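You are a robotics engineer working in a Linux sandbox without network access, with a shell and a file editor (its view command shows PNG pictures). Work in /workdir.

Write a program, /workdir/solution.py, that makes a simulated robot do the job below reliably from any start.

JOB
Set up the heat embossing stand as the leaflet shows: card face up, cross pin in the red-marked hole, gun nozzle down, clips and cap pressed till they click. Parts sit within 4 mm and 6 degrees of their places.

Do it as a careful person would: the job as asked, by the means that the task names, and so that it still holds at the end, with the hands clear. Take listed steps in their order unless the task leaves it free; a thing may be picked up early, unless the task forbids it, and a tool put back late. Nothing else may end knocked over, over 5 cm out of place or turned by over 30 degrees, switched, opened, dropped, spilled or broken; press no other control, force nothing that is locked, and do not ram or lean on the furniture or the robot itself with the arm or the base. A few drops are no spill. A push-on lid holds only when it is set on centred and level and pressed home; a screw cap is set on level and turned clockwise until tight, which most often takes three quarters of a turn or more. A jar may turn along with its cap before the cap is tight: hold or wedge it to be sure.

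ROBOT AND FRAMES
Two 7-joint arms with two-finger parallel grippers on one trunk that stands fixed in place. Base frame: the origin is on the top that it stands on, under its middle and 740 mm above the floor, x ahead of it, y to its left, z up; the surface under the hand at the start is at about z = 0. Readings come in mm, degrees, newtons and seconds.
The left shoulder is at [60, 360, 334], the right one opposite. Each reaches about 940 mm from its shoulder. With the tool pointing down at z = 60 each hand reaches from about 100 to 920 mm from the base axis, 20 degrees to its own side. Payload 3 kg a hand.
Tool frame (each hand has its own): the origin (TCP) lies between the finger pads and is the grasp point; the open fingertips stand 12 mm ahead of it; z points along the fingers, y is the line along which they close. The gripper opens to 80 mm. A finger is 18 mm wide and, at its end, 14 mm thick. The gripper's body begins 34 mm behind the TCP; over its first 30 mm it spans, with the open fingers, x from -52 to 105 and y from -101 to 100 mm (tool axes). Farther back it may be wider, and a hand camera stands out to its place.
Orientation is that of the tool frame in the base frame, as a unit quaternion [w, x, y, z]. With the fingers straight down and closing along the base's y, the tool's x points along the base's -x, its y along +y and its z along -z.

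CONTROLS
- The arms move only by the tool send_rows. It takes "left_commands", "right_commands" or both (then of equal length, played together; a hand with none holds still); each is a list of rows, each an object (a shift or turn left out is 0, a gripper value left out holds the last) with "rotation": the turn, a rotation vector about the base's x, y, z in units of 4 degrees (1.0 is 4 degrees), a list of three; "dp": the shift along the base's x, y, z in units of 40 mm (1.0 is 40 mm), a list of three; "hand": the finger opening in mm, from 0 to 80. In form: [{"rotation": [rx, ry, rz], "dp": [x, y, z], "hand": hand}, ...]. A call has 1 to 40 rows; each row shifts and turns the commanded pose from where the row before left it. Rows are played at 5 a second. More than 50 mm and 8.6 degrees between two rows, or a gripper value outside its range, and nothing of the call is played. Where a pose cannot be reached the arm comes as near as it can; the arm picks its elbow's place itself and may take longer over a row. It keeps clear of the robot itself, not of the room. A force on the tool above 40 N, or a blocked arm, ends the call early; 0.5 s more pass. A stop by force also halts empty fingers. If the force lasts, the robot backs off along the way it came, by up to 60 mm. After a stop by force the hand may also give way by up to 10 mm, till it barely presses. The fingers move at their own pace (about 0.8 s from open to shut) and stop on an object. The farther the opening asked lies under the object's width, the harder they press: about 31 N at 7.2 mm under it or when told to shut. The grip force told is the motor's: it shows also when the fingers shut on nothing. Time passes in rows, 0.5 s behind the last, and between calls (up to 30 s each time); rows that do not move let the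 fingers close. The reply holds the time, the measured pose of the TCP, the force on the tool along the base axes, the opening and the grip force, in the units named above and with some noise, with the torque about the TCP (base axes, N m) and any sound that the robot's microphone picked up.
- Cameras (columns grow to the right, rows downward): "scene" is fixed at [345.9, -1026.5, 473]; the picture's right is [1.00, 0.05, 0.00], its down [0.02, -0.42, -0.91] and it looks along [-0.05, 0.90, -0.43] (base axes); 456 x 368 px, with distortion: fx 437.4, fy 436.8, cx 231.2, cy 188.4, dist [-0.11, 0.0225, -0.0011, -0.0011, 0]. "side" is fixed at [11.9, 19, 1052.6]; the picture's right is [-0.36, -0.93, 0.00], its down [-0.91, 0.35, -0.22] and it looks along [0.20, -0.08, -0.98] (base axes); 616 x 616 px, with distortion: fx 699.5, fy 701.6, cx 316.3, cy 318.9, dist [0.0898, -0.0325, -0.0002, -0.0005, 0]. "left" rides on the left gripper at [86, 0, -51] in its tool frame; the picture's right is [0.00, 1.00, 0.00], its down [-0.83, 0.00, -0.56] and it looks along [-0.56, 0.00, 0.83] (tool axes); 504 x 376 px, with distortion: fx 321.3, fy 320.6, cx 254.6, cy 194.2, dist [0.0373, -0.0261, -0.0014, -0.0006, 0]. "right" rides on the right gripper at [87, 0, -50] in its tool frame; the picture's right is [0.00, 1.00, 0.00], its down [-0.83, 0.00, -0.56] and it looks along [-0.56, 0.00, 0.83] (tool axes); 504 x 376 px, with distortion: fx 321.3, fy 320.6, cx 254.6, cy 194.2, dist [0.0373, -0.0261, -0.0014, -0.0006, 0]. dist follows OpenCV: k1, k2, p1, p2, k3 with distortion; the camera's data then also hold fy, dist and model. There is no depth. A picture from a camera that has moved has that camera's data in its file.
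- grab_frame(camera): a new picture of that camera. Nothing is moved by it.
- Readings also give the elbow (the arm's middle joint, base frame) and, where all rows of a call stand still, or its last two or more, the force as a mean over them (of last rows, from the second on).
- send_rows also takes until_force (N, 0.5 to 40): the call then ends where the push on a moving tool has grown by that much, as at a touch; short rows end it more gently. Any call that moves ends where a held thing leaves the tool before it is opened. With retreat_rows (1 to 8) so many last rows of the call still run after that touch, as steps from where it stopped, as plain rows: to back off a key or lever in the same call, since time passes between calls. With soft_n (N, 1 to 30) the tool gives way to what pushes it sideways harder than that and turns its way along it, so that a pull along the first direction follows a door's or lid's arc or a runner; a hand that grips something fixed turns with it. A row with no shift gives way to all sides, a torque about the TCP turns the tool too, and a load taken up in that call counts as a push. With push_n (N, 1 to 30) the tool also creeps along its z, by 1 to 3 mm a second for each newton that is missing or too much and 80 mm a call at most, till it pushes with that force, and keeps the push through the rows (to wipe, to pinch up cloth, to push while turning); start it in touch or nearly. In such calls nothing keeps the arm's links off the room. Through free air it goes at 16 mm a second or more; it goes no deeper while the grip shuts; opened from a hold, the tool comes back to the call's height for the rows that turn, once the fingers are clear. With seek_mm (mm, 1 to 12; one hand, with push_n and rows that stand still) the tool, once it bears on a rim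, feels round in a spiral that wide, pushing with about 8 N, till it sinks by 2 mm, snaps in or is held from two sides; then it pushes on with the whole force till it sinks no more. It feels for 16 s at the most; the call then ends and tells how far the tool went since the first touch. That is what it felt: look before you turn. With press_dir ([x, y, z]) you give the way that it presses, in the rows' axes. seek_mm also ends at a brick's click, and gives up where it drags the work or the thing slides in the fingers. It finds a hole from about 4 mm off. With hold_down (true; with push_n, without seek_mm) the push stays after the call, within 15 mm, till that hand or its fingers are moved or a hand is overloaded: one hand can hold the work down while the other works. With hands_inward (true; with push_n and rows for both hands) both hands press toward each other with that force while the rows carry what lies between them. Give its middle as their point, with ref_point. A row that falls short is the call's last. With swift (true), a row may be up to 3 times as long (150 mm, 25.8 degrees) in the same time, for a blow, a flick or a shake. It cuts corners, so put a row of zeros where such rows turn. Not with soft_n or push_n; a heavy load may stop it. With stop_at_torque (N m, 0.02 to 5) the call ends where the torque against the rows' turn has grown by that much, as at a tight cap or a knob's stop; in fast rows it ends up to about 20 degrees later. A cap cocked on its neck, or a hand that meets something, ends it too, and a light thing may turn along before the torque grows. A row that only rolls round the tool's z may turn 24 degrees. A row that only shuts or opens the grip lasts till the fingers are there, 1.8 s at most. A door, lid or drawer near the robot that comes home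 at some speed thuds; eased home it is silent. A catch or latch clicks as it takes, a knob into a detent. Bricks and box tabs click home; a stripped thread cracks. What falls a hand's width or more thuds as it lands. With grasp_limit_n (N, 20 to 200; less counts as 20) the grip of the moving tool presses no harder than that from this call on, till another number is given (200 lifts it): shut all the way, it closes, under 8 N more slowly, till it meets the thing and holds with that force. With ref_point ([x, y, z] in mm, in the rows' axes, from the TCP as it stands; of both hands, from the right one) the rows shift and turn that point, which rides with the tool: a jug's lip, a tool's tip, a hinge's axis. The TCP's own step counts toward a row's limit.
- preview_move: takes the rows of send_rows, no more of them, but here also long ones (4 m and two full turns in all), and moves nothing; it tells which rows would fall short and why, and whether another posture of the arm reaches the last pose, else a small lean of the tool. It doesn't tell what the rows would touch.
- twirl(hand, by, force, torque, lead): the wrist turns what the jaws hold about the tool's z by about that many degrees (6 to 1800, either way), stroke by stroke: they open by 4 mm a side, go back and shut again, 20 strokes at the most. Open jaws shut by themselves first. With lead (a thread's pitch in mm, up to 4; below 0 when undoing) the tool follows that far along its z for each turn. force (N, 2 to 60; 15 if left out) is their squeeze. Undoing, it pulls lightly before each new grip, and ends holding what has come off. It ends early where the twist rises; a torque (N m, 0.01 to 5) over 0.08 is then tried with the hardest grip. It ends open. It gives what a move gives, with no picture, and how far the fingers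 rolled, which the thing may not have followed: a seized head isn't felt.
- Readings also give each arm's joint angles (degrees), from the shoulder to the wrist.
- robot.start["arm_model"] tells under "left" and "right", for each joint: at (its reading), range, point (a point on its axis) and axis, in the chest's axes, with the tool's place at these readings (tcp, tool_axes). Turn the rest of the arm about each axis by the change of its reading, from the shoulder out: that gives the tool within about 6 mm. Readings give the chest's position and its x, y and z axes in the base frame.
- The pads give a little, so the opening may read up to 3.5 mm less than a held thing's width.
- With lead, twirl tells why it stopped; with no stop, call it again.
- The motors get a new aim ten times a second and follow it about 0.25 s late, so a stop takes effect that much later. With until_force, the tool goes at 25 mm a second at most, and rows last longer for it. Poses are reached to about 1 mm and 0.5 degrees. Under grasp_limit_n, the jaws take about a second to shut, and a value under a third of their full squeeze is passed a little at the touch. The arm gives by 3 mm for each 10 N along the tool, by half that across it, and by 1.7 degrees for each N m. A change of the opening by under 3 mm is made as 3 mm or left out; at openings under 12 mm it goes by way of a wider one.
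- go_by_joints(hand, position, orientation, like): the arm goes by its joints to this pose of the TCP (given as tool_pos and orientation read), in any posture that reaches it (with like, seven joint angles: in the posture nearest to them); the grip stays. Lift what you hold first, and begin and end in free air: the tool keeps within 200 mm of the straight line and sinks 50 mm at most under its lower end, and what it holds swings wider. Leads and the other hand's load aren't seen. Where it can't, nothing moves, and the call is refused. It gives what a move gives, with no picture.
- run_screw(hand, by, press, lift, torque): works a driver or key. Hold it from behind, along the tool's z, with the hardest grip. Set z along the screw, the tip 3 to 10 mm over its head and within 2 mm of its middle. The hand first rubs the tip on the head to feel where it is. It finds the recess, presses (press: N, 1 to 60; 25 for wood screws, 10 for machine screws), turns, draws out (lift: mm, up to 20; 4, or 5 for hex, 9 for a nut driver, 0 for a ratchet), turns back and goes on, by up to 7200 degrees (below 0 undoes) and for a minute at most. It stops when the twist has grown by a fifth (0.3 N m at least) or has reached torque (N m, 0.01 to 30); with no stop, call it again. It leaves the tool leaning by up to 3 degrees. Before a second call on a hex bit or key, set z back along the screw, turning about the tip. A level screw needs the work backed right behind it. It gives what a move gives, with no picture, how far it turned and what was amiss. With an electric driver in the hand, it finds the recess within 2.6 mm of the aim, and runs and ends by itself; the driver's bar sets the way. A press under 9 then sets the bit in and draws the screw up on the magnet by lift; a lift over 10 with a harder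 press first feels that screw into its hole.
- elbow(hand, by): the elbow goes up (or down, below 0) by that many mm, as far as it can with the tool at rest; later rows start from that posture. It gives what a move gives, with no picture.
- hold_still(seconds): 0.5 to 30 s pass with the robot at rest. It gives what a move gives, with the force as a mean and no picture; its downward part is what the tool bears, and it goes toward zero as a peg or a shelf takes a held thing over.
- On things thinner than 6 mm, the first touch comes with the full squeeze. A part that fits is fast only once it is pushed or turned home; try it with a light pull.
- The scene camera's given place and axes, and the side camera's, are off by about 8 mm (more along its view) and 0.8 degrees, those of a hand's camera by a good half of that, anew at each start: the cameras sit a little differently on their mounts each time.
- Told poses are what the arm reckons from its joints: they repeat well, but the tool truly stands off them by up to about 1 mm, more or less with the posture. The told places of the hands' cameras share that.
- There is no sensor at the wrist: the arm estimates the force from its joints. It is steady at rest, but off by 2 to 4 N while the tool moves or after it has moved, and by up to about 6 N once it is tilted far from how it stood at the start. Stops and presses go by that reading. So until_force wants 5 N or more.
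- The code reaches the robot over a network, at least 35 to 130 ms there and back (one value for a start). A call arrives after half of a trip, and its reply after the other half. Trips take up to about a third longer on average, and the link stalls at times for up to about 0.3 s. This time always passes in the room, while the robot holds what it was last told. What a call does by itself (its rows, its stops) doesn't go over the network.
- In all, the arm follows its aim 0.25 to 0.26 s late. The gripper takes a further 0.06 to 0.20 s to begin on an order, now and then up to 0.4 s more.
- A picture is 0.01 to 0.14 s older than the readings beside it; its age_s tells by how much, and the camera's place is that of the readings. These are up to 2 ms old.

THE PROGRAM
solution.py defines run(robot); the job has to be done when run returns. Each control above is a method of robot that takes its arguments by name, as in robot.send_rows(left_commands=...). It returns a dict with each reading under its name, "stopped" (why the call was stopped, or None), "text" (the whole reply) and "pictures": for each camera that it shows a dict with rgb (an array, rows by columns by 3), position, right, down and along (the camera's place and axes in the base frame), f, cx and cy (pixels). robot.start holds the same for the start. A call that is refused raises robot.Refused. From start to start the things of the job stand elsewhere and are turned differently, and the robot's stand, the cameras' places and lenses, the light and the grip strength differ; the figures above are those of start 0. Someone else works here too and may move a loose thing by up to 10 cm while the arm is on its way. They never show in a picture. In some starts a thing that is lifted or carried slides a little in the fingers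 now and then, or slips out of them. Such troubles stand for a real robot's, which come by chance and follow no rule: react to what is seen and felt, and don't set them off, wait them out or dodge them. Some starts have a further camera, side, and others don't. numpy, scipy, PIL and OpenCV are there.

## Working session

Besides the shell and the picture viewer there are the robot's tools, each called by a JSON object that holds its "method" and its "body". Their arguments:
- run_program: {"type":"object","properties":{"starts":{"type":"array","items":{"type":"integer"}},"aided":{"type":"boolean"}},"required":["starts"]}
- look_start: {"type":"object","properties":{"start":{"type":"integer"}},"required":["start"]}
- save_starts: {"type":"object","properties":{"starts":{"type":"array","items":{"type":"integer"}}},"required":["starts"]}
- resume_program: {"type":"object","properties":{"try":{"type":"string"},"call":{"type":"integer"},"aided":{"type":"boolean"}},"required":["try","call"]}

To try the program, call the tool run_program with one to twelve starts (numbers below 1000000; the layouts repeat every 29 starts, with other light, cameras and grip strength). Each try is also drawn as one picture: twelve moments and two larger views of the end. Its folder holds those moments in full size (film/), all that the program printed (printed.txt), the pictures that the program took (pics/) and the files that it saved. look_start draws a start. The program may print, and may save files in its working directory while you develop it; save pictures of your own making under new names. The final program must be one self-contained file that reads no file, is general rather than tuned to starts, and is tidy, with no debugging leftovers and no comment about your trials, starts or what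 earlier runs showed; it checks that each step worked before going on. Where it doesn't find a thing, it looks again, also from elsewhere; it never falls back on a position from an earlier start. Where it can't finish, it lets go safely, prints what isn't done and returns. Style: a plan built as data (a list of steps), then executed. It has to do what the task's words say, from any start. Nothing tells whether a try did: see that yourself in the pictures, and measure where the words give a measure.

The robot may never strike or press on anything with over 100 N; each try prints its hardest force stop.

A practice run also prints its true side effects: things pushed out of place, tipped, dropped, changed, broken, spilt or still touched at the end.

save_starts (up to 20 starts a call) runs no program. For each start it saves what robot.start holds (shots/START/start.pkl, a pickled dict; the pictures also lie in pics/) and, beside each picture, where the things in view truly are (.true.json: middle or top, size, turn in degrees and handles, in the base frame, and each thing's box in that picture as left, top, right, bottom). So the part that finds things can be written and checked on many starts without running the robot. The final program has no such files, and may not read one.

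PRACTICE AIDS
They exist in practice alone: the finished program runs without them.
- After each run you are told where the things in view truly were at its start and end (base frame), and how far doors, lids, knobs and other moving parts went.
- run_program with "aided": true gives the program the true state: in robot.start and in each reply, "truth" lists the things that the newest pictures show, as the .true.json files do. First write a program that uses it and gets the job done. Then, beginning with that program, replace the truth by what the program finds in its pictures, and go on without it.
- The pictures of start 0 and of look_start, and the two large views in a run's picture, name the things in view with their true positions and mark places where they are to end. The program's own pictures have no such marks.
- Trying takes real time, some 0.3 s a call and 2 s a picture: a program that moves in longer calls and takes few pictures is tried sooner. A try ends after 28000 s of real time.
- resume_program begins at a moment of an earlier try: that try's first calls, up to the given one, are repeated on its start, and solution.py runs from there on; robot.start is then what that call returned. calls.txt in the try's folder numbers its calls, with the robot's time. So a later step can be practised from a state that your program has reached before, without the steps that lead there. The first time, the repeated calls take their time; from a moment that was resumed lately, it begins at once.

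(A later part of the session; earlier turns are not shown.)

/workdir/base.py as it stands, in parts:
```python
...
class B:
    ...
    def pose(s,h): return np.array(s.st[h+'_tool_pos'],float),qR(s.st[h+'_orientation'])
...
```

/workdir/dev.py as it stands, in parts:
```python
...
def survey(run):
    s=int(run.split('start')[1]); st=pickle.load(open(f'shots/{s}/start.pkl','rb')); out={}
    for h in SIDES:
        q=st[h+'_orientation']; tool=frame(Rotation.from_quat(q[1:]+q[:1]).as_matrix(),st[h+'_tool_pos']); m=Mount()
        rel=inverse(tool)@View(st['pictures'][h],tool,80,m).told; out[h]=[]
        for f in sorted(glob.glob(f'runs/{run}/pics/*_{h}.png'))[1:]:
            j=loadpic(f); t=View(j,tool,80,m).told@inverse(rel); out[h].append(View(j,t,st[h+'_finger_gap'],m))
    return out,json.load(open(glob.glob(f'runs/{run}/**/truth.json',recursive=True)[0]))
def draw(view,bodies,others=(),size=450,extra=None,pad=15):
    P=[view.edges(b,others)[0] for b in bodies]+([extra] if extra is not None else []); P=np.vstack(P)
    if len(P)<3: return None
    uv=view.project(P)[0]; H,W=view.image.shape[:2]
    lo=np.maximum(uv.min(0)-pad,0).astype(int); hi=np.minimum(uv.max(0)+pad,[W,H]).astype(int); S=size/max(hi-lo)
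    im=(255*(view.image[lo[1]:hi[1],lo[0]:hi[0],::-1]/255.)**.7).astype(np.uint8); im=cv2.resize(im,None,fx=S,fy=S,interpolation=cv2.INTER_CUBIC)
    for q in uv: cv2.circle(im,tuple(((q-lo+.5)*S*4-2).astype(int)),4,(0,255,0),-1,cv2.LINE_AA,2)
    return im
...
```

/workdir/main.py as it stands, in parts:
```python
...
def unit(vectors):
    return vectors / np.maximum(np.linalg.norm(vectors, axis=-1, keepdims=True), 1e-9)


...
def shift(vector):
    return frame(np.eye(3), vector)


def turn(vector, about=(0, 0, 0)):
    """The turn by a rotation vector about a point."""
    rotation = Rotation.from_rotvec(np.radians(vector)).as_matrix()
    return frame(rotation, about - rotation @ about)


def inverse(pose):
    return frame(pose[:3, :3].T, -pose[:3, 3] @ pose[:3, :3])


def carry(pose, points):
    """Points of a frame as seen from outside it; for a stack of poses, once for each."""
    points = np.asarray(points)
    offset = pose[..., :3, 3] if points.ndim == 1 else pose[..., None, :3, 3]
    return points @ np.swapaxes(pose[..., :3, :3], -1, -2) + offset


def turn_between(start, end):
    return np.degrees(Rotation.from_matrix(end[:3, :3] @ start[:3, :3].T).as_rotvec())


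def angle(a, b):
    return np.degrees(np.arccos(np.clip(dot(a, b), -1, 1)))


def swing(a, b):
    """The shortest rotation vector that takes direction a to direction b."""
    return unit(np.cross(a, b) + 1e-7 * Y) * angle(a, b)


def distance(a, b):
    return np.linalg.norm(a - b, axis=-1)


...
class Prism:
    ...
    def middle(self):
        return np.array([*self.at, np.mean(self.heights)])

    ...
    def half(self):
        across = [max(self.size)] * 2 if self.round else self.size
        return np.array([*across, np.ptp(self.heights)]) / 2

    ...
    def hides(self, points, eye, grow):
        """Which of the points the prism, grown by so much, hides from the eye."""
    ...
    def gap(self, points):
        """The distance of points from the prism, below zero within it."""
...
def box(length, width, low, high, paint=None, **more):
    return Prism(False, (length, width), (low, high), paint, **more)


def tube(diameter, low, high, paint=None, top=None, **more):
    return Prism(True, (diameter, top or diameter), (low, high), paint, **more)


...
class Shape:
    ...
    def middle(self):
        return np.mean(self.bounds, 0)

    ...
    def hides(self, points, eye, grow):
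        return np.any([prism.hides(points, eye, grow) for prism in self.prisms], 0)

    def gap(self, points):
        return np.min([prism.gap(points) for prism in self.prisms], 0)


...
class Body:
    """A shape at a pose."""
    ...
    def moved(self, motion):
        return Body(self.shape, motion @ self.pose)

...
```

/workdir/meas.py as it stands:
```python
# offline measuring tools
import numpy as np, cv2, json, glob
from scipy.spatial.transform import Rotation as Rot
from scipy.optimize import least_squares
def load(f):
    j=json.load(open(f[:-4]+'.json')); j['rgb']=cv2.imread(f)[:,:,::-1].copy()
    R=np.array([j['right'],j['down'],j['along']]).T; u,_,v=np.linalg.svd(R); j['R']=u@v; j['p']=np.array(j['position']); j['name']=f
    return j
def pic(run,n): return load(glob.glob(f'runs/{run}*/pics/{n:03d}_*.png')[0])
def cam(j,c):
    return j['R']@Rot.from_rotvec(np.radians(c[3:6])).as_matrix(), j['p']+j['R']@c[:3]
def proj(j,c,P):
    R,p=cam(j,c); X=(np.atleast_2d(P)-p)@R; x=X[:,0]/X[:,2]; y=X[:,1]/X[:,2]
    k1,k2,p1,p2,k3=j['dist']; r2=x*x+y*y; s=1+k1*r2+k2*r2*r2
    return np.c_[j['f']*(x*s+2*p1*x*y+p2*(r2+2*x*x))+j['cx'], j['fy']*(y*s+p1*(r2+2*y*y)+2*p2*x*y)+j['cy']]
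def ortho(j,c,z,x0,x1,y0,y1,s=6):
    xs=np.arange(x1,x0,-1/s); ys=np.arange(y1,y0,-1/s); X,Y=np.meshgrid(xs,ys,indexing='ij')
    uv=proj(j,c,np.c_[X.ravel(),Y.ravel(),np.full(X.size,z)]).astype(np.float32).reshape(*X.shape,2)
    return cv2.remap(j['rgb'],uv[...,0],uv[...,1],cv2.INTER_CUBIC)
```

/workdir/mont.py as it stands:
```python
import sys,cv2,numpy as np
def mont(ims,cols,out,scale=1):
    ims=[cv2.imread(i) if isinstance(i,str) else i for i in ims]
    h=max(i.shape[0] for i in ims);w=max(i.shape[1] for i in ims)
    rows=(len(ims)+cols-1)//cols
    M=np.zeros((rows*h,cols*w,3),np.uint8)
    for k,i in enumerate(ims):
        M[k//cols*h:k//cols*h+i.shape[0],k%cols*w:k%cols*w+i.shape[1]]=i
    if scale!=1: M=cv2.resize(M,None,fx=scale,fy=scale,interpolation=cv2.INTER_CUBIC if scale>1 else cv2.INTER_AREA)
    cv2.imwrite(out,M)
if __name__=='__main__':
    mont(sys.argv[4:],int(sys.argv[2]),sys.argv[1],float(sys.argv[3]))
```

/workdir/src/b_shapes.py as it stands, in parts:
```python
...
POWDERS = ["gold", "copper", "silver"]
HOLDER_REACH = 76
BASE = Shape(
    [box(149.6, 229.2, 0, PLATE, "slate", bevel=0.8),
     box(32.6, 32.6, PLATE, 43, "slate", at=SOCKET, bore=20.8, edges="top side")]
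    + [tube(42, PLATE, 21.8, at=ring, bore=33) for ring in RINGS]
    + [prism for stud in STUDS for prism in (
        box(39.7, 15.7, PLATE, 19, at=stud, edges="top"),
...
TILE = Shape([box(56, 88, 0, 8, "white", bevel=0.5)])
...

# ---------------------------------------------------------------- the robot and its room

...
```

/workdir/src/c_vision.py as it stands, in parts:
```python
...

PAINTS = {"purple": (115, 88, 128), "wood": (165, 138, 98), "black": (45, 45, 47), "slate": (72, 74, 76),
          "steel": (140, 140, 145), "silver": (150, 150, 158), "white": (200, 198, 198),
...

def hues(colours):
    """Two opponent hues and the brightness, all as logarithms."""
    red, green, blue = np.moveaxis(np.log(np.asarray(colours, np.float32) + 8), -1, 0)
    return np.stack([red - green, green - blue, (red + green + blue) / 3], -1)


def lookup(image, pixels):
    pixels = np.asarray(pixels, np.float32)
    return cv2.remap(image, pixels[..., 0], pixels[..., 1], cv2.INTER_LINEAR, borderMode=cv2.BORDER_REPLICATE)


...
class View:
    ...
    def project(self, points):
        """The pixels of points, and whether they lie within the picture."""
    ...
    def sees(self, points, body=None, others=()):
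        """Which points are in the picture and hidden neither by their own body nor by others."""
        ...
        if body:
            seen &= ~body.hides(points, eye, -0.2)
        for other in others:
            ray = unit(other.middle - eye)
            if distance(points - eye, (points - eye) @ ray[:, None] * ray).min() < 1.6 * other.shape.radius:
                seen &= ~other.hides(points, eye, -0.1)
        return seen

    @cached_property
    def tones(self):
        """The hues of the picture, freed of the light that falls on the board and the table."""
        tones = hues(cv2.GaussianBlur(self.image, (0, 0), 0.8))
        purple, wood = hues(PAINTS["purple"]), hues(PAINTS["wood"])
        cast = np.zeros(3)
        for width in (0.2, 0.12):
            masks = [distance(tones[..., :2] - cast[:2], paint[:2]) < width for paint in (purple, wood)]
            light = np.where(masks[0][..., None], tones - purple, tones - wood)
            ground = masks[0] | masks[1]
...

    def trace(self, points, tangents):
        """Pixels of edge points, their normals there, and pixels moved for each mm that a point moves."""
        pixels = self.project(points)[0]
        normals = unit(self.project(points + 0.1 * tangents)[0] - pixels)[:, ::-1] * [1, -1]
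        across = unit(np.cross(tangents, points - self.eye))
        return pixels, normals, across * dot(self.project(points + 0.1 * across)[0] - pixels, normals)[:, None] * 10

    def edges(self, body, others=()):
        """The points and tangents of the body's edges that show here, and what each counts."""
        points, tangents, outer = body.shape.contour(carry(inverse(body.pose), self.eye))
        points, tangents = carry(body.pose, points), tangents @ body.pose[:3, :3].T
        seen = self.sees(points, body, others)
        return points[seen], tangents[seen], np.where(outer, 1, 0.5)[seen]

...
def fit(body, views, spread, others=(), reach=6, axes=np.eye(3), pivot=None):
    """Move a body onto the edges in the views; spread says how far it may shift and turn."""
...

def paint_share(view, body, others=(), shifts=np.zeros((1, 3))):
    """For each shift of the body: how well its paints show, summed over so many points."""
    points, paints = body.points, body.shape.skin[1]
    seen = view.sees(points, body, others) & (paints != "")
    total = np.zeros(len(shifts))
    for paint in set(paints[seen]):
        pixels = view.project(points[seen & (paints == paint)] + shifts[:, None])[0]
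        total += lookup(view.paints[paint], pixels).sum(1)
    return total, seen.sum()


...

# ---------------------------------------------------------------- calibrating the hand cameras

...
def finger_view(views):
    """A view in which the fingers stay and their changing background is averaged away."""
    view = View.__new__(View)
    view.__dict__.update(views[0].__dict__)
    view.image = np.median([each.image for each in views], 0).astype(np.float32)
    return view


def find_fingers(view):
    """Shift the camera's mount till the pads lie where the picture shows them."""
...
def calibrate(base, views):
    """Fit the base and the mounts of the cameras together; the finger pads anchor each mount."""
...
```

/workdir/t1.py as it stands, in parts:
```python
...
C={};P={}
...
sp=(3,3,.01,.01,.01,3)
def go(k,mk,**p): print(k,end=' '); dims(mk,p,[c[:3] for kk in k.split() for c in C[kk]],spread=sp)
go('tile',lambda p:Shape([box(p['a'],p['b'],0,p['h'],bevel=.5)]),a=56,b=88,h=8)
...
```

```bash
cd /workdir; python3 - <<'E'
s=open('src/c_vision.py').read()
a=s.index('PAINTS = '); b=s.index('def hues')
s=s[:a]+'''PAINTS = {"purple": (92, 77, 96), "wood": (136, 117, 88), "black": (45, 43, 43), "slate": (62, 62, 64),
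          "steel": (110, 106, 108), "silver": (122, 120, 126), "white": (150, 146, 146),
          "red": (120, 40, 34), "copper": (135, 72, 52), "orange": (150, 82, 38),
          "gold": (150, 118, 52), "teal": (55, 115, 122)}


'''+s[b:]
a=s.index('    @cached_property\n    def grain'); b=s.index('    def trace')
s=s[:a]+s[b:]
open('src/c_vision.py','w').write(s)
E
sed -i "s/^def go(k,mk,\*\*p)/def go(k,mk,\/,**p)/; s/for k,c in C.items(): print(k,len(c).*/for k,c in C.items(): print(k,np.mean([x[3] for x in c],0),np.min([x[3] for x in c],0),end=';')/" t1.py; cat >> t1.py <<'E'
out=[]
for k in ('card','square','pin','gun','holder','cap'):
  for i in (0,5):
    po,vs,o=C[k][i][:3]; b=Body({'card':CARD,'square':COLUMN,'pin':PIN,'gun':GUN,'holder':HOLDER,'cap':CAP}[k],po); v=max(vs,key=lambda v:len(v.edges(b,o)[0])/distance(v.eye,b.middle)); out.append(draw(v,[b],o,size=440))
mont(out,4,'v/a.png')
E
python3 t1.py 2>&1 | grep -v Warn | sed 's/np.str_//'
```

```text
('gold', ('white')) [135. 126. 126.] [0.06 0.   4.92] [0.01 0.03 0.07]
('gold', ('gold')) [128. 106.  82.] [0.18 0.23 4.72] [0.03 0.06 0.08]
('copper', ('white')) [138. 128. 124.] [0.08 0.02 4.93] [0.01 0.04 0.06]
('copper', ('copper')) [107.  81.  73.] [0.26 0.09 4.54] [0.05 0.08 0.09]
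('tile', ('white')) [157. 151. 145.] [0.04 0.04 5.07] [0.01 0.01 0.07]
('card', ('black')) [55. 50. 50.] [ 0.09 -0.    4.08] [0.01 0.01 0.04]
('square', ('steel')) [98. 82. 82.] [ 0.17 -0.    4.56] [0.02 0.03 0.04]
('pin', ('orange')) [102.  65.  48.] [0.4  0.28 4.34] [0.03 0.07 0.16]
('holder', ('black')) [45. 41. 45.] [ 0.06 -0.08  3.95] [0.01 0.01 0.08]
('gun', ('steel')) [91. 81. 88.] [ 0.11 -0.07  4.55] [0.02 0.04 0.11]
('gun', ('black')) [67. 63. 67.] [ 0.06 -0.06  4.3 ] [0.04 0.03 0.08]
('gun', ('teal')) [ 63. 111. 115.] [-0.51 -0.04  4.62] [0.08 0.01 0.04]
('clip', ('red')) [119.  45.  41.] [0.88 0.08 4.23] [0.04 0.03 0.05]
('cap', ('black')) [47. 42. 47.] [ 0.09 -0.09  3.98] [0.01 0.11 0.08]
('base', ('slate')) [63. 63. 64.] [ 0.01 -0.03  4.27] [0.   0.01 0.04]
('raw', 'purple') [91. 76. 95.] [ 0.17 -0.2   4.55] [0.03 0.02 0.1 ]
('norm', 'purple') [95. 79. 99.] [ 0.16 -0.2   4.59] [0.   0.   0.01]
('raw', 'wood') [136. 117.  88.] [0.15 0.26 4.79] [0.03 0.02 0.12]
('norm', 'wood') [136. 117.  88.] [0.14 0.26 4.79] [0.   0.   0.01]
('silver', ('white')) [135. 126. 129.] [ 0.06 -0.02  4.93] [0.01 0.03 0.05]
('silver', ('silver')) [123. 120. 123.] [ 0.02 -0.02  4.87] [0.01 0.02 0.06]
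gold [0.79 0.49] [0.68 0.45];copper [0.75 0.49] [0.65 0.46];tile [0.77 0.82] [0.67 0.78];card [0.67 0.62] [0.57 0.6 ];square [0.44 0.38] [0.38 0.34];pin [0.71 0.37] [0.66 0.29];holder [0.7  0.66] [0.54 0.62];gun [0.78 0.48] [0.75 0.46];clip [0.82 0.71] [0.73 0.66];cap [0.78 0.54] [0.69 0.41];base [0.66 0.84] [0.6  0.83];silver [0.73 0.79] [0.62 0.6 ];tile med 0.30 a=56.02±0.04 b=88.01±0.05 h=6.77±0.06
card med 0.40 a=55.31±0.03 b=80.37±0.03 h=0.92±0.05
clip med 0.28 d=34.33±0.02 h=1.22±0.06 k=16.91±0.10 t=13.33±1.09 bv=-4.78±1.48
cap med 0.30 d=27.47±0.04 h=12.96±0.07 bv=-0.59±0.10
gold copper silver med 0.31 d=31.93±0.02 l=34.15±0.01 l0=26.79±0.04 h=37.06±0.02 c=26.67±0.02 ch=37.30±0.03
holder med 0.32 s=30.62±0.02 h=31.32±0.03 b=20.29±0.04 w=13.86±0.04 bh=14.96±0.04 r=54.03±0.02 rh=15.28±0.03 a=75.95±0.02 ri=37.76±0.03
square med 0.39 s=19.73±0.02 h=149.30±0.08 d=7.91±0.08 t=156.77±0.14
```

View /workdir/v/a.png

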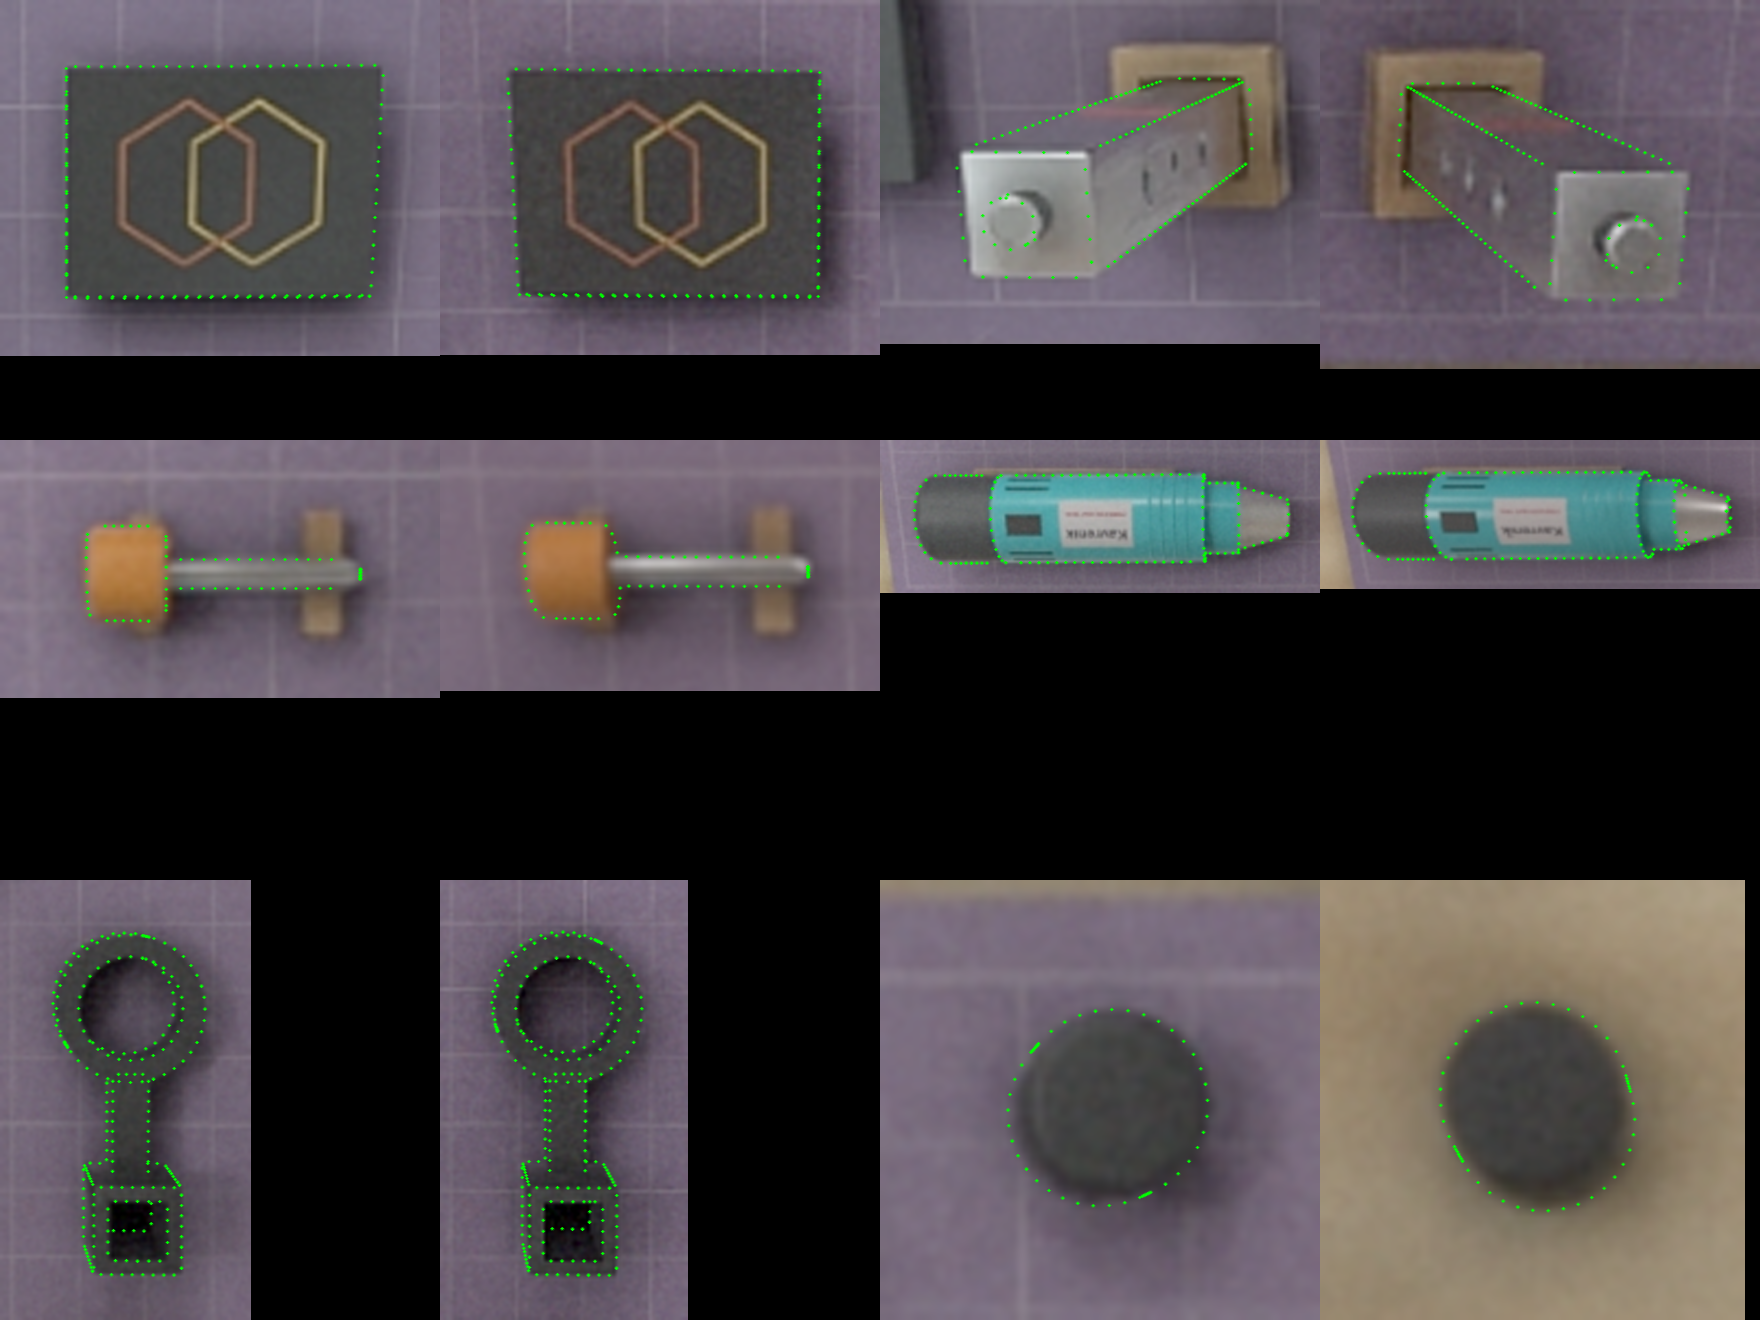

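```bash
cd /workdir; cat > t2.py <<'E'
from meas import *
from mont import mont
c=np.array([3.2,6.2,-8.31,-.35,.06,.05]); cl=np.array([1.56,.81,-.95,-.16,.05,-.2]); out=[]
def crop(run,n,c,P,r,pts=()):
    j=pic(run,n); uv=proj(j,c,P)[0]; d=np.linalg.norm(j['p']-P); R=r*321/d; S=220/R
    M=np.array([[S,0,220-S*uv[0]],[0,S,220-S*uv[1]]]); im=cv2.warpAffine((255*(j['rgb'][:,:,::-1]/255.)**.65).astype(np.uint8),M,(440,440),flags=cv2.INTER_CUBIC)
    for q in pts: u=proj(j,c,np.array(q,float))[0]@M[:,:2].T+M[:,2]; cv2.circle(im,tuple(u.round().astype(int)),2,(0,255,0),-1)
    cv2.putText(im,str(n)+str(np.round(j['p']-P)),(3,14),0,.5,(0,255,255)); out.append(im)
pts=[(356+a,-416.5+y,z) for a in (-12,12) for y in (11,19,44,52) for z in (9,15)]
for n in (22,25,27,30): crop('005',n,c,np.array([356,-390,18.]),42,pts)
pts=[(446+a,-460+y,z) for a in (-27,27) for y in (-65,45) for z in (9,19)]
for n in (34,37): crop('005',n,c,np.array([446,-460,25.]),110,pts)
for n in (54,57,60): crop('005',n,cl,np.array([330,105,20.]),60)
for n in (72,74,77): crop('005',n,cl,np.array([204,-10,17.]),25)
mont(out,4,'v/a.png')
E
python3 t2.py
```

```text
(no output)
```

View /workdir/v/a.png

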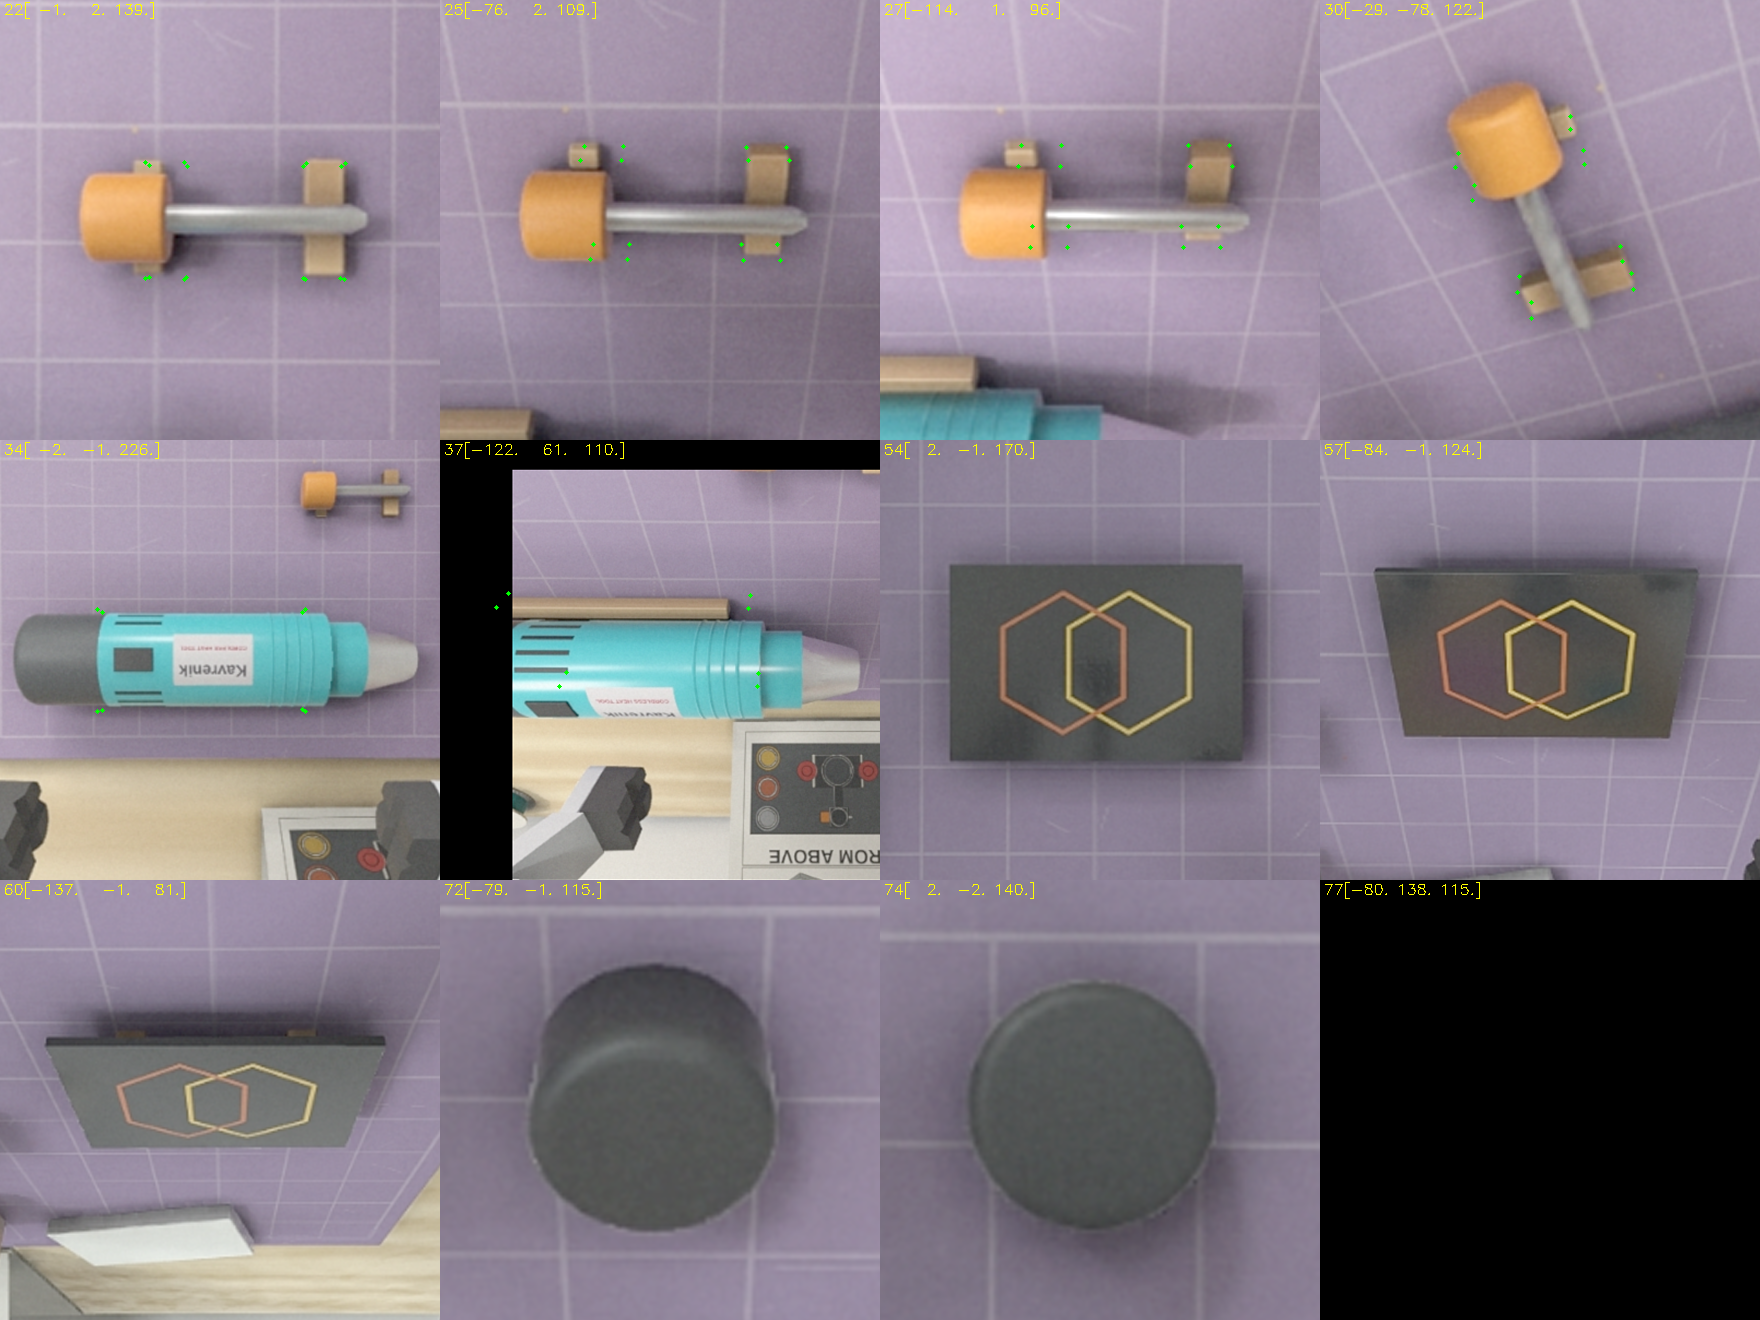

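```bash
cd /workdir; python3 - <<'E'
s=open('src/b_shapes.py').read()
a=s.index('TILE = '); b=s.index('# ---------------------------------------------------------------- the robot')
s=s[:a]+'''TILE = Shape([box(56, 88, 0, 8, "white", bevel=0.8)])
CARD = Shape([box(54, 80, 0, 3, "black")])
CLIP = Shape([tube(34.2, 0, 3, "red", bevel=0.6), tube(18, 3, 18, "red", bevel=2.2, edges="top side")])
POTS = {powder: Shape([tube(32, 0, 27, powder, bevel=1.2, edges="foot side"),
                       tube(34.2, 27, 37.4, "white", bevel=0.8),
                       tube(26.8, 37, 37.6, powder, edges="top")]) for powder in POWDERS}
COLUMN = Shape([box(19.8, 19.8, 0, 150, "steel"), tube(8, 150, 157.6, "steel", edges="top side")])
PIN = Shape([tube(18, 0, 16, "orange", bevel=1.8), tube(5.4, 16, 53, "steel", edges="side"),
             tube(5.4, 53, 56, top=2, edges="top")])
HOLDER = Shape([box(30.5, 30.5, 0, 32, "black", bore=20.6),
                box(36, 13.5, 0, 15.8, "black", at=(-32.5, 0), edges="top foot"),
                tube(54, 0, 15.8, "black", at=(-HOLDER_REACH, 0), bore=37.8)])
CAP = Shape([tube(28, 0, 8, "black", bevel=1.2, edges="foot"), tube(28, 2, 16, "black", bevel=3, edges="top side")])
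GUN = Shape([tube(19, 0, 26, "steel", top=33.5, edges="foot side"),
             tube(37, 26, 44, "teal", edges="foot side"), tube(46, 44, 150, "teal"),
             tube(46, 150, 190, "black", bevel=7, edges="top side")])
BOARD = Shape([box(330, 780, 0, 9, "purple", edges="top")])
LEAFLET_FOOT = Shape([box(30, 420, 0, 2, "white")])
LEAFLET = Shape([box(310, 430, -10, 0, at=(150, 0))])
LEAFLET_SLOPE = 61

'''+s[b:]
open('src/b_shapes.py','w').write(s)
s=open('src/c_vision.py').read()
a=s.index('PAINTS = '); b=s.index('def hues')
s=s[:a]+'''PAINTS = {"purple": (94, 78, 98), "wood": (136, 117, 88), "black": (49, 46, 47), "slate": (63, 63, 64),
          "steel": (112, 104, 106), "silver": (123, 120, 124), "white": (150, 144, 141),
          "red": (122, 45, 40), "copper": (135, 78, 60), "orange": (145, 88, 48),
          "gold": (150, 118, 62), "teal": (60, 112, 117)}


'''+s[b:]
a=s.index('def paint_share'); b=s.index('# ---------------------------------------------------------------- calibrating')
s=s[:a]+'''def paint_share(view, points, paints):
    """How well each point shows its paint."""
    pixels = view.project(points)[0][None]
    return sum((lookup(view.paints[paint], pixels)[0] * (paints == paint) for paint in set(paints)), 0 * pixels[0, :, 0])


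def agreement(body, views, others=()):
    """How well the views bear out the body's edges and its paints, from 0 to 1."""
    edges = expected = 0
    shares = [np.zeros(3)]
    skin, paints = body.points, body.shape.skin[1]
    for view in views:
        points, tangents, counts = view.edges(body, others)
        if len(points):
            offsets, clear = view.search(*view.trace(points, tangents)[:2], 2)
            edges += counts @ (clear * np.exp(-np.square(offsets / 1.2)))
            expected += counts.sum()
            seen = view.sees(skin, body, others) & (paints != "")
            if seen.any():
                shares.append(paint_share(view, skin[seen], paints[seen]))
    return edges / (expected + 4) * min(1, np.mean(np.concatenate(shares)) / 0.4) ** 0.5


'''+s[b:]
open('src/c_vision.py','w').write(s)
E
cat > src/d_finding.py <<'E'
# ---------------------------------------------------------------- finding things

CELL = 3
WORKTOP = (np.array([30, -620]), np.array([690, 540]))


def floor_height(floors, points):
    """The height of the table, the board or the base's plate under each point."""
    heights = np.zeros(len(points))
    for floor in floors:
        plate = floor.shape.prisms[0]
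        within = (np.abs(carry(inverse(floor.pose), points)[:, :2]) < plate.half[:2]).all(1)
        heights[within] = np.maximum(heights[within], floor.pose[2, 3] + plate.heights[1])
    return heights


def set_on(floors, body):
    points = body.points
    return body.moved(shift(Z * np.max(floor_height(floors, points) - points[:, 2])))


def seen_from_above(views, region, height, paints):
    """Maps of how much the level at this height looks like each paint, and the map's points."""
    x, y = np.meshgrid(*(np.arange(low, high, CELL) for low, high in zip(*region)), indexing="ij")
    points = np.dstack([x, y, np.full(x.shape, height)]).astype(float)
    maps, total = {paint: 0 for paint in paints}, 1e-3
    for view in views:
        pixels, seen = view.project(points)
        if seen.any():
            seen[seen] = view.sees(points[seen])
            weight = seen * unit(view.eye - points)[..., 2] ** 6
            total = total + weight
            for paint in paints:
                maps[paint] = maps[paint] + weight * lookup(view.paints[paint], pixels)
    return {paint: np.float32(image / total + 0 * x) for paint, image in maps.items()}, points


def stencil(body):
    """For each paint, a filter that answers to the body's look from above."""
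    count = int(np.abs(body.points[:, :2]).max() / CELL) + 4
    x, y = np.meshgrid(*[np.arange(-count, count + 1.0) * CELL] * 2, indexing="ij")
    back = inverse(body.pose)
    below, eye = carry(back, np.c_[x.ravel(), y.ravel(), np.full(x.size, -300)]), carry(back, 1e6 * Z)
    shown = np.full(x.size, "-", object)
    for prism in sorted(body.shape.prisms, key=lambda p: carry(body.pose, p.middle + p.half[2] * Z)[2]):
        shown[prism.hides(below, eye, 0.35 * prism.bevel)] = prism.paint
    shown = shown.reshape(x.shape)
    inside = shown != "-"
    rim = cv2.dilate(np.uint8(inside), np.ones((7, 7), np.uint8)) > cv2.dilate(np.uint8(inside), None)
    return {paint: np.float32((shown == paint) / inside.sum() - 0.6 * (shown == paint).sum() / inside.sum() * rim / rim.sum())
            for paint in set(shown[inside]) - {None}}


def likely_places(shape, lean, yaws, views, region=WORKTOP, others=(), count=4):
    """The bodies of this shape, leaning so and about at the board's height, that best match by colour."""
    body = Body(shape, turn(lean * Y) @ shift(-shape.middle))
    body = body.moved(shift(Z * (6 - body.points[:, 2].min())))
    widest = max(shape.prisms, key=lambda p: p.half[0] * p.half[1])
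    height = max(carry(body.pose, widest.middle + end * widest.half[2] * Z)[2] for end in (1, -1))
    maps, points = seen_from_above(views, region, height, {p.paint for p in shape.prisms} - {None})
    scores = np.array([sum(cv2.filter2D(maps[paint], -1, kernel, borderType=cv2.BORDER_CONSTANT)
                           for paint, kernel in stencil(body.moved(turn(yaw * Z))).items()) for yaw in yaws])
    for other in others:
        scores[:, other.gap(points * [1, 1, 0] + body.middle) < 3] = -1
    found = []
    for _ in range(count):
        k, i, j = np.unravel_index(np.argmax(scores), scores.shape)
        found.append(body.moved(shift(points[i, j] * [1, 1, 0]) @ turn(yaws[k] * Z)))
        alike = np.abs((yaws - yaws[k] + 180) % 360 - 180) < 50
        scores[np.ix_(alike, np.abs(np.arange(scores.shape[1]) - i) < 6, np.abs(np.arange(scores.shape[2]) - j) < 6)] = -1
    return found


def measure(guess, leans, views, floors, others, reach=6):
    """The best explanation of the views near a guess, resting flat if that will do, and its score."""
    def levelled(body):
        axis = body.pose[:3, 2]
        rest = np.radians(min(leans, key=lambda lean: abs(lean - angle(axis, Z))))
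        wanted = np.cos(rest) * Z + np.sin(rest) * unit(axis * [1, 1, 0] + 1e-6 * X)
        return body.moved(turn(swing(axis, wanted), body.middle))

    def rated(body, spread, reach, bonus=0):
        body = fit(body, views, spread, others, reach)
        return body, agreement(body, views, others) * (1 + bonus)

    views = [view for view in views if view.project(guess.middle)[1]]
    views = sorted(views, key=lambda view: distance(view.eye, guess.middle))[:5]
    free = (8, 8, 8, 15, 15, 15)
    found = [rated(guess, free, reach)]
    flat = set_on(floors, levelled(guess))
    drop = flat.points[:, 2].min() - floor_height(floors, flat.points)
    if drop.max() > 3 and found[0][1] > 0.2:
        downhill = unit((flat.points[drop > 3].mean(0) - flat.middle) * [1, 1, 0])
        for tilt in np.array([0.5, 1]) * min(35, 900 / guess.shape.radius):
            found.append(rated(set_on(floors, flat.moved(turn(tilt * np.cross(Z, downhill), flat.middle))), free, reach))
    level = levelled(max(found, key=lambda each: each[1])[0])
    found.append(rated(level, (3, 3, 3, 0.01, 0.01, 5), 3, 0.04))
    found.append(rated(set_on(floors, level), (3, 3, 0.01, 0.01, 0.01, 5), 3, 0.08))
    return max(found, key=lambda each: each[1])


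def search(shape, leans, views, floors, others, region=WORKTOP):
    """The best match for a shape anywhere in the region, and its score."""
    found = []
    for lean in leans:
        plain = lean % 180 == 0 and all(prism.round for prism in shape.prisms)
        yaws = np.arange(0, 360, 360 if plain else min(15, 500 / shape.radius))
        for guess in likely_places(shape, lean, yaws, views, region, [b for b in others if b not in floors]):
            found.append(measure(set_on(floors, guess), leans, views, floors, others, 8))
    return max(found, key=lambda each: each[1])


E
cat > t1.py <<'E'
from dev import *
def run(name,show):
    V,T=survey(name); A=V['left']+V['right']; t0=time.time()
    for h in V: find_fingers(finger_view(V[h]))
    board=likely_places(BOARD,0,np.arange(-10,11,2.),A,count=1)[0]; board.pose[2,3]=0
    base,sc=search(BASE,[0],A,[board],[]); base=calibrate(base,A)
    board=fit(board,A,(8,8,.01,.01,.01,2),[base]); F=[board,base]; O=[base]
    lf=likely_places(LEAFLET_FOOT,0,np.arange(-10,11,2.),A,count=1)[0]
    tl=[x for x in T if 'leaflet' in x['name']][0]
    line=f"{name} lf{(lf.middle-tl['centre'])[:2].round()} {turn_between(np.eye(4),lf.pose)[2]-tl['yaw']-90:.0f} bd{(board.middle-base.middle)[:2].round()}"
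    for k,sh,le in (('base',None,0),('gun',GUN,[90]),('holder',HOLDER,[0]),('card',CARD,[0]),('tile',TILE,[0]),('square',COLUMN,[0,90]),('pin',PIN,[90]),('clip',CLIP,[0]),('clip',CLIP,[0]),*[(p,POTS[p],[0,88]) for p in POWDERS],('cap',CAP,[0])):
        if sh: b,sc=search(sh,le,A,F,O); O.append(b)
        else: b=base
        t=min([x for x in T if k in x['name'] and 'yaw' in x and 'reel' not in x['name']],key=lambda x:distance(b.middle,x['centre']))
        e=b.middle-t['centre']; da=angle(b.pose[:3,2],Z)-t['tilt']; bad=np.abs(e).max()>2.2 or abs(da)>3.5
        line+=f" {k[:4]}{sc*100:.0f}"+(f"!{e.round()}{da:.0f}/{t['tilt']}" if bad else '')
        if bad:
            vs=sorted([v for v in A if v.sees(b.middle[None])[0]],key=lambda v:distance(v.eye,b.middle)); show+=[x for x in [draw(v,[b],size=300) for v in vs[:1]] if x is not None]
    print(line,f'{time.time()-t0:.0f}s',flush=True)
show=[]
for s in sys.argv[2:]: run(f'009_start{s}' if '_' not in s else s,show)
if show: mont(show[:24],6,f'v/{sys.argv[1]}.png')
E
export OMP_NUM_THREADS=1 OPENBLAS_NUM_THREADS=1; python3 t1.py a 0 1 2 3 4 5 & python3 t1.py b 6 7 8 9 10 11; wait
```

```text
009_start0 lf[ 49. -13.] -1 bd[-45.  -0.] base59 gun86 hold84 card84 tile77 squa16![-393. -361.  -78.]90/0 pin78 clip90 clip90 gold94 copp82 silv80 cap91 31s
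009_start6 lf[-7.  3.] 2 bd[-46.  -0.] base68 gun87 hold78![-2. -0. -0.]0/0 card69![-2. -0. -2.]0/0 tile72 squa46![-1.  0. -3.]0/0 pin75 clip90![-2. -0. -2.]0/0 clip90![-2. -0. -2.]0/0 gold81 copp78 silv75 cap87 32s
009_start1 lf[-4.  2.] -1 bd[-46.  -0.] base59 gun86 hold68 card64![-1.  0. -2.]0/0 tile70 squa45![ 183. -362.  -78.]90/0 pin77 clip81 clip81 gold76 copp74![-71.  82.  -9.]0/0 silv32![ 502. -231.   -2.]88/0 cap77 32s
009_start7 lf[-2.  1.] -3 bd[-45.  -0.] base62 gun82 hold83 card63 tile84 squa45 pin78 clip91 clip92 gold91 copp87 silv88 cap93![ 1. -1.  0.]-4/24 32s
009_start8 lf[1. 0.] -1 bd[-46.   0.] base56 gun81 hold68 card66![ 227. -439.    7.]19/0 tile80 squa32![ 187. -311.  -76.]103/0 pin78 clip83 clip83 gold81![-1.  0. -3.]0/88 copp75![-2. -0. -3.]-5/88 silv66 cap81 28s
009_start2 lf[-13.   2.] 0 bd[-46.  -0.] base50 gun86 hold77 card72![  14. -218.   -1.]0/0 tile84 squa47 pin82 clip90 clip92 gold88 copp86 silv74 cap91 31s
009_start9 lf[ -4. -13.] -1 bd[-45.  -0.] base47 gun86 hold75 card68![ 1. -0. -2.]4/0 tile80![ 1. -1.  1.]8/0 squa55![-275. -251.    5.]3/0 pin80 clip90 clip90 gold86 copp82 silv68![-1. -2. -3.]-4/18 cap97 30s
009_start3 lf[-10.   3.] 1 bd[-45.   0.] base48 gun86 hold79 card82 tile87 squa52 pin72 clip94 clip94 gold85 copp75 silv75 cap86 32s
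009_start4 lf[-2. -1.] 0 bd[-45.  -0.] base64 gun84 hold84 card79 tile98 squa57 pin82 clip96 clip96 gold87![ 97. -30.  11.]-88/88 copp85 silv38![-234.  386.  -14.]80/0 cap95 29s
009_start10 lf[-3. -3.] 2 bd[-45.  -0.] base65 gun85 hold79 card66 tile78 squa50 pin79 clip90 clip90 gold86 copp82 silv78 cap91 33s
009_start5 lf[48.  1.] 2 bd[-45.  -0.] base49 gun85 hold82 card87 tile100 squa22![-405.  207.  -77.]90/0 pin82 clip89 clip89 gold86![ 80. 168.  11.]-88/88 copp85 silv41![-162. -315.  -24.]88/0 cap90![ 0. -1. -2.]0/0 26s
009_start11 lf[-3. -2.] -1 bd[-46.  -0.] base51 gun83 hold79 card66 tile76 squa42 pin78 clip93 clip93 gold89 copp78![55. 18. -0.]0/0 silv46![-237.  432.  -11.]107/0 cap92 30s
```

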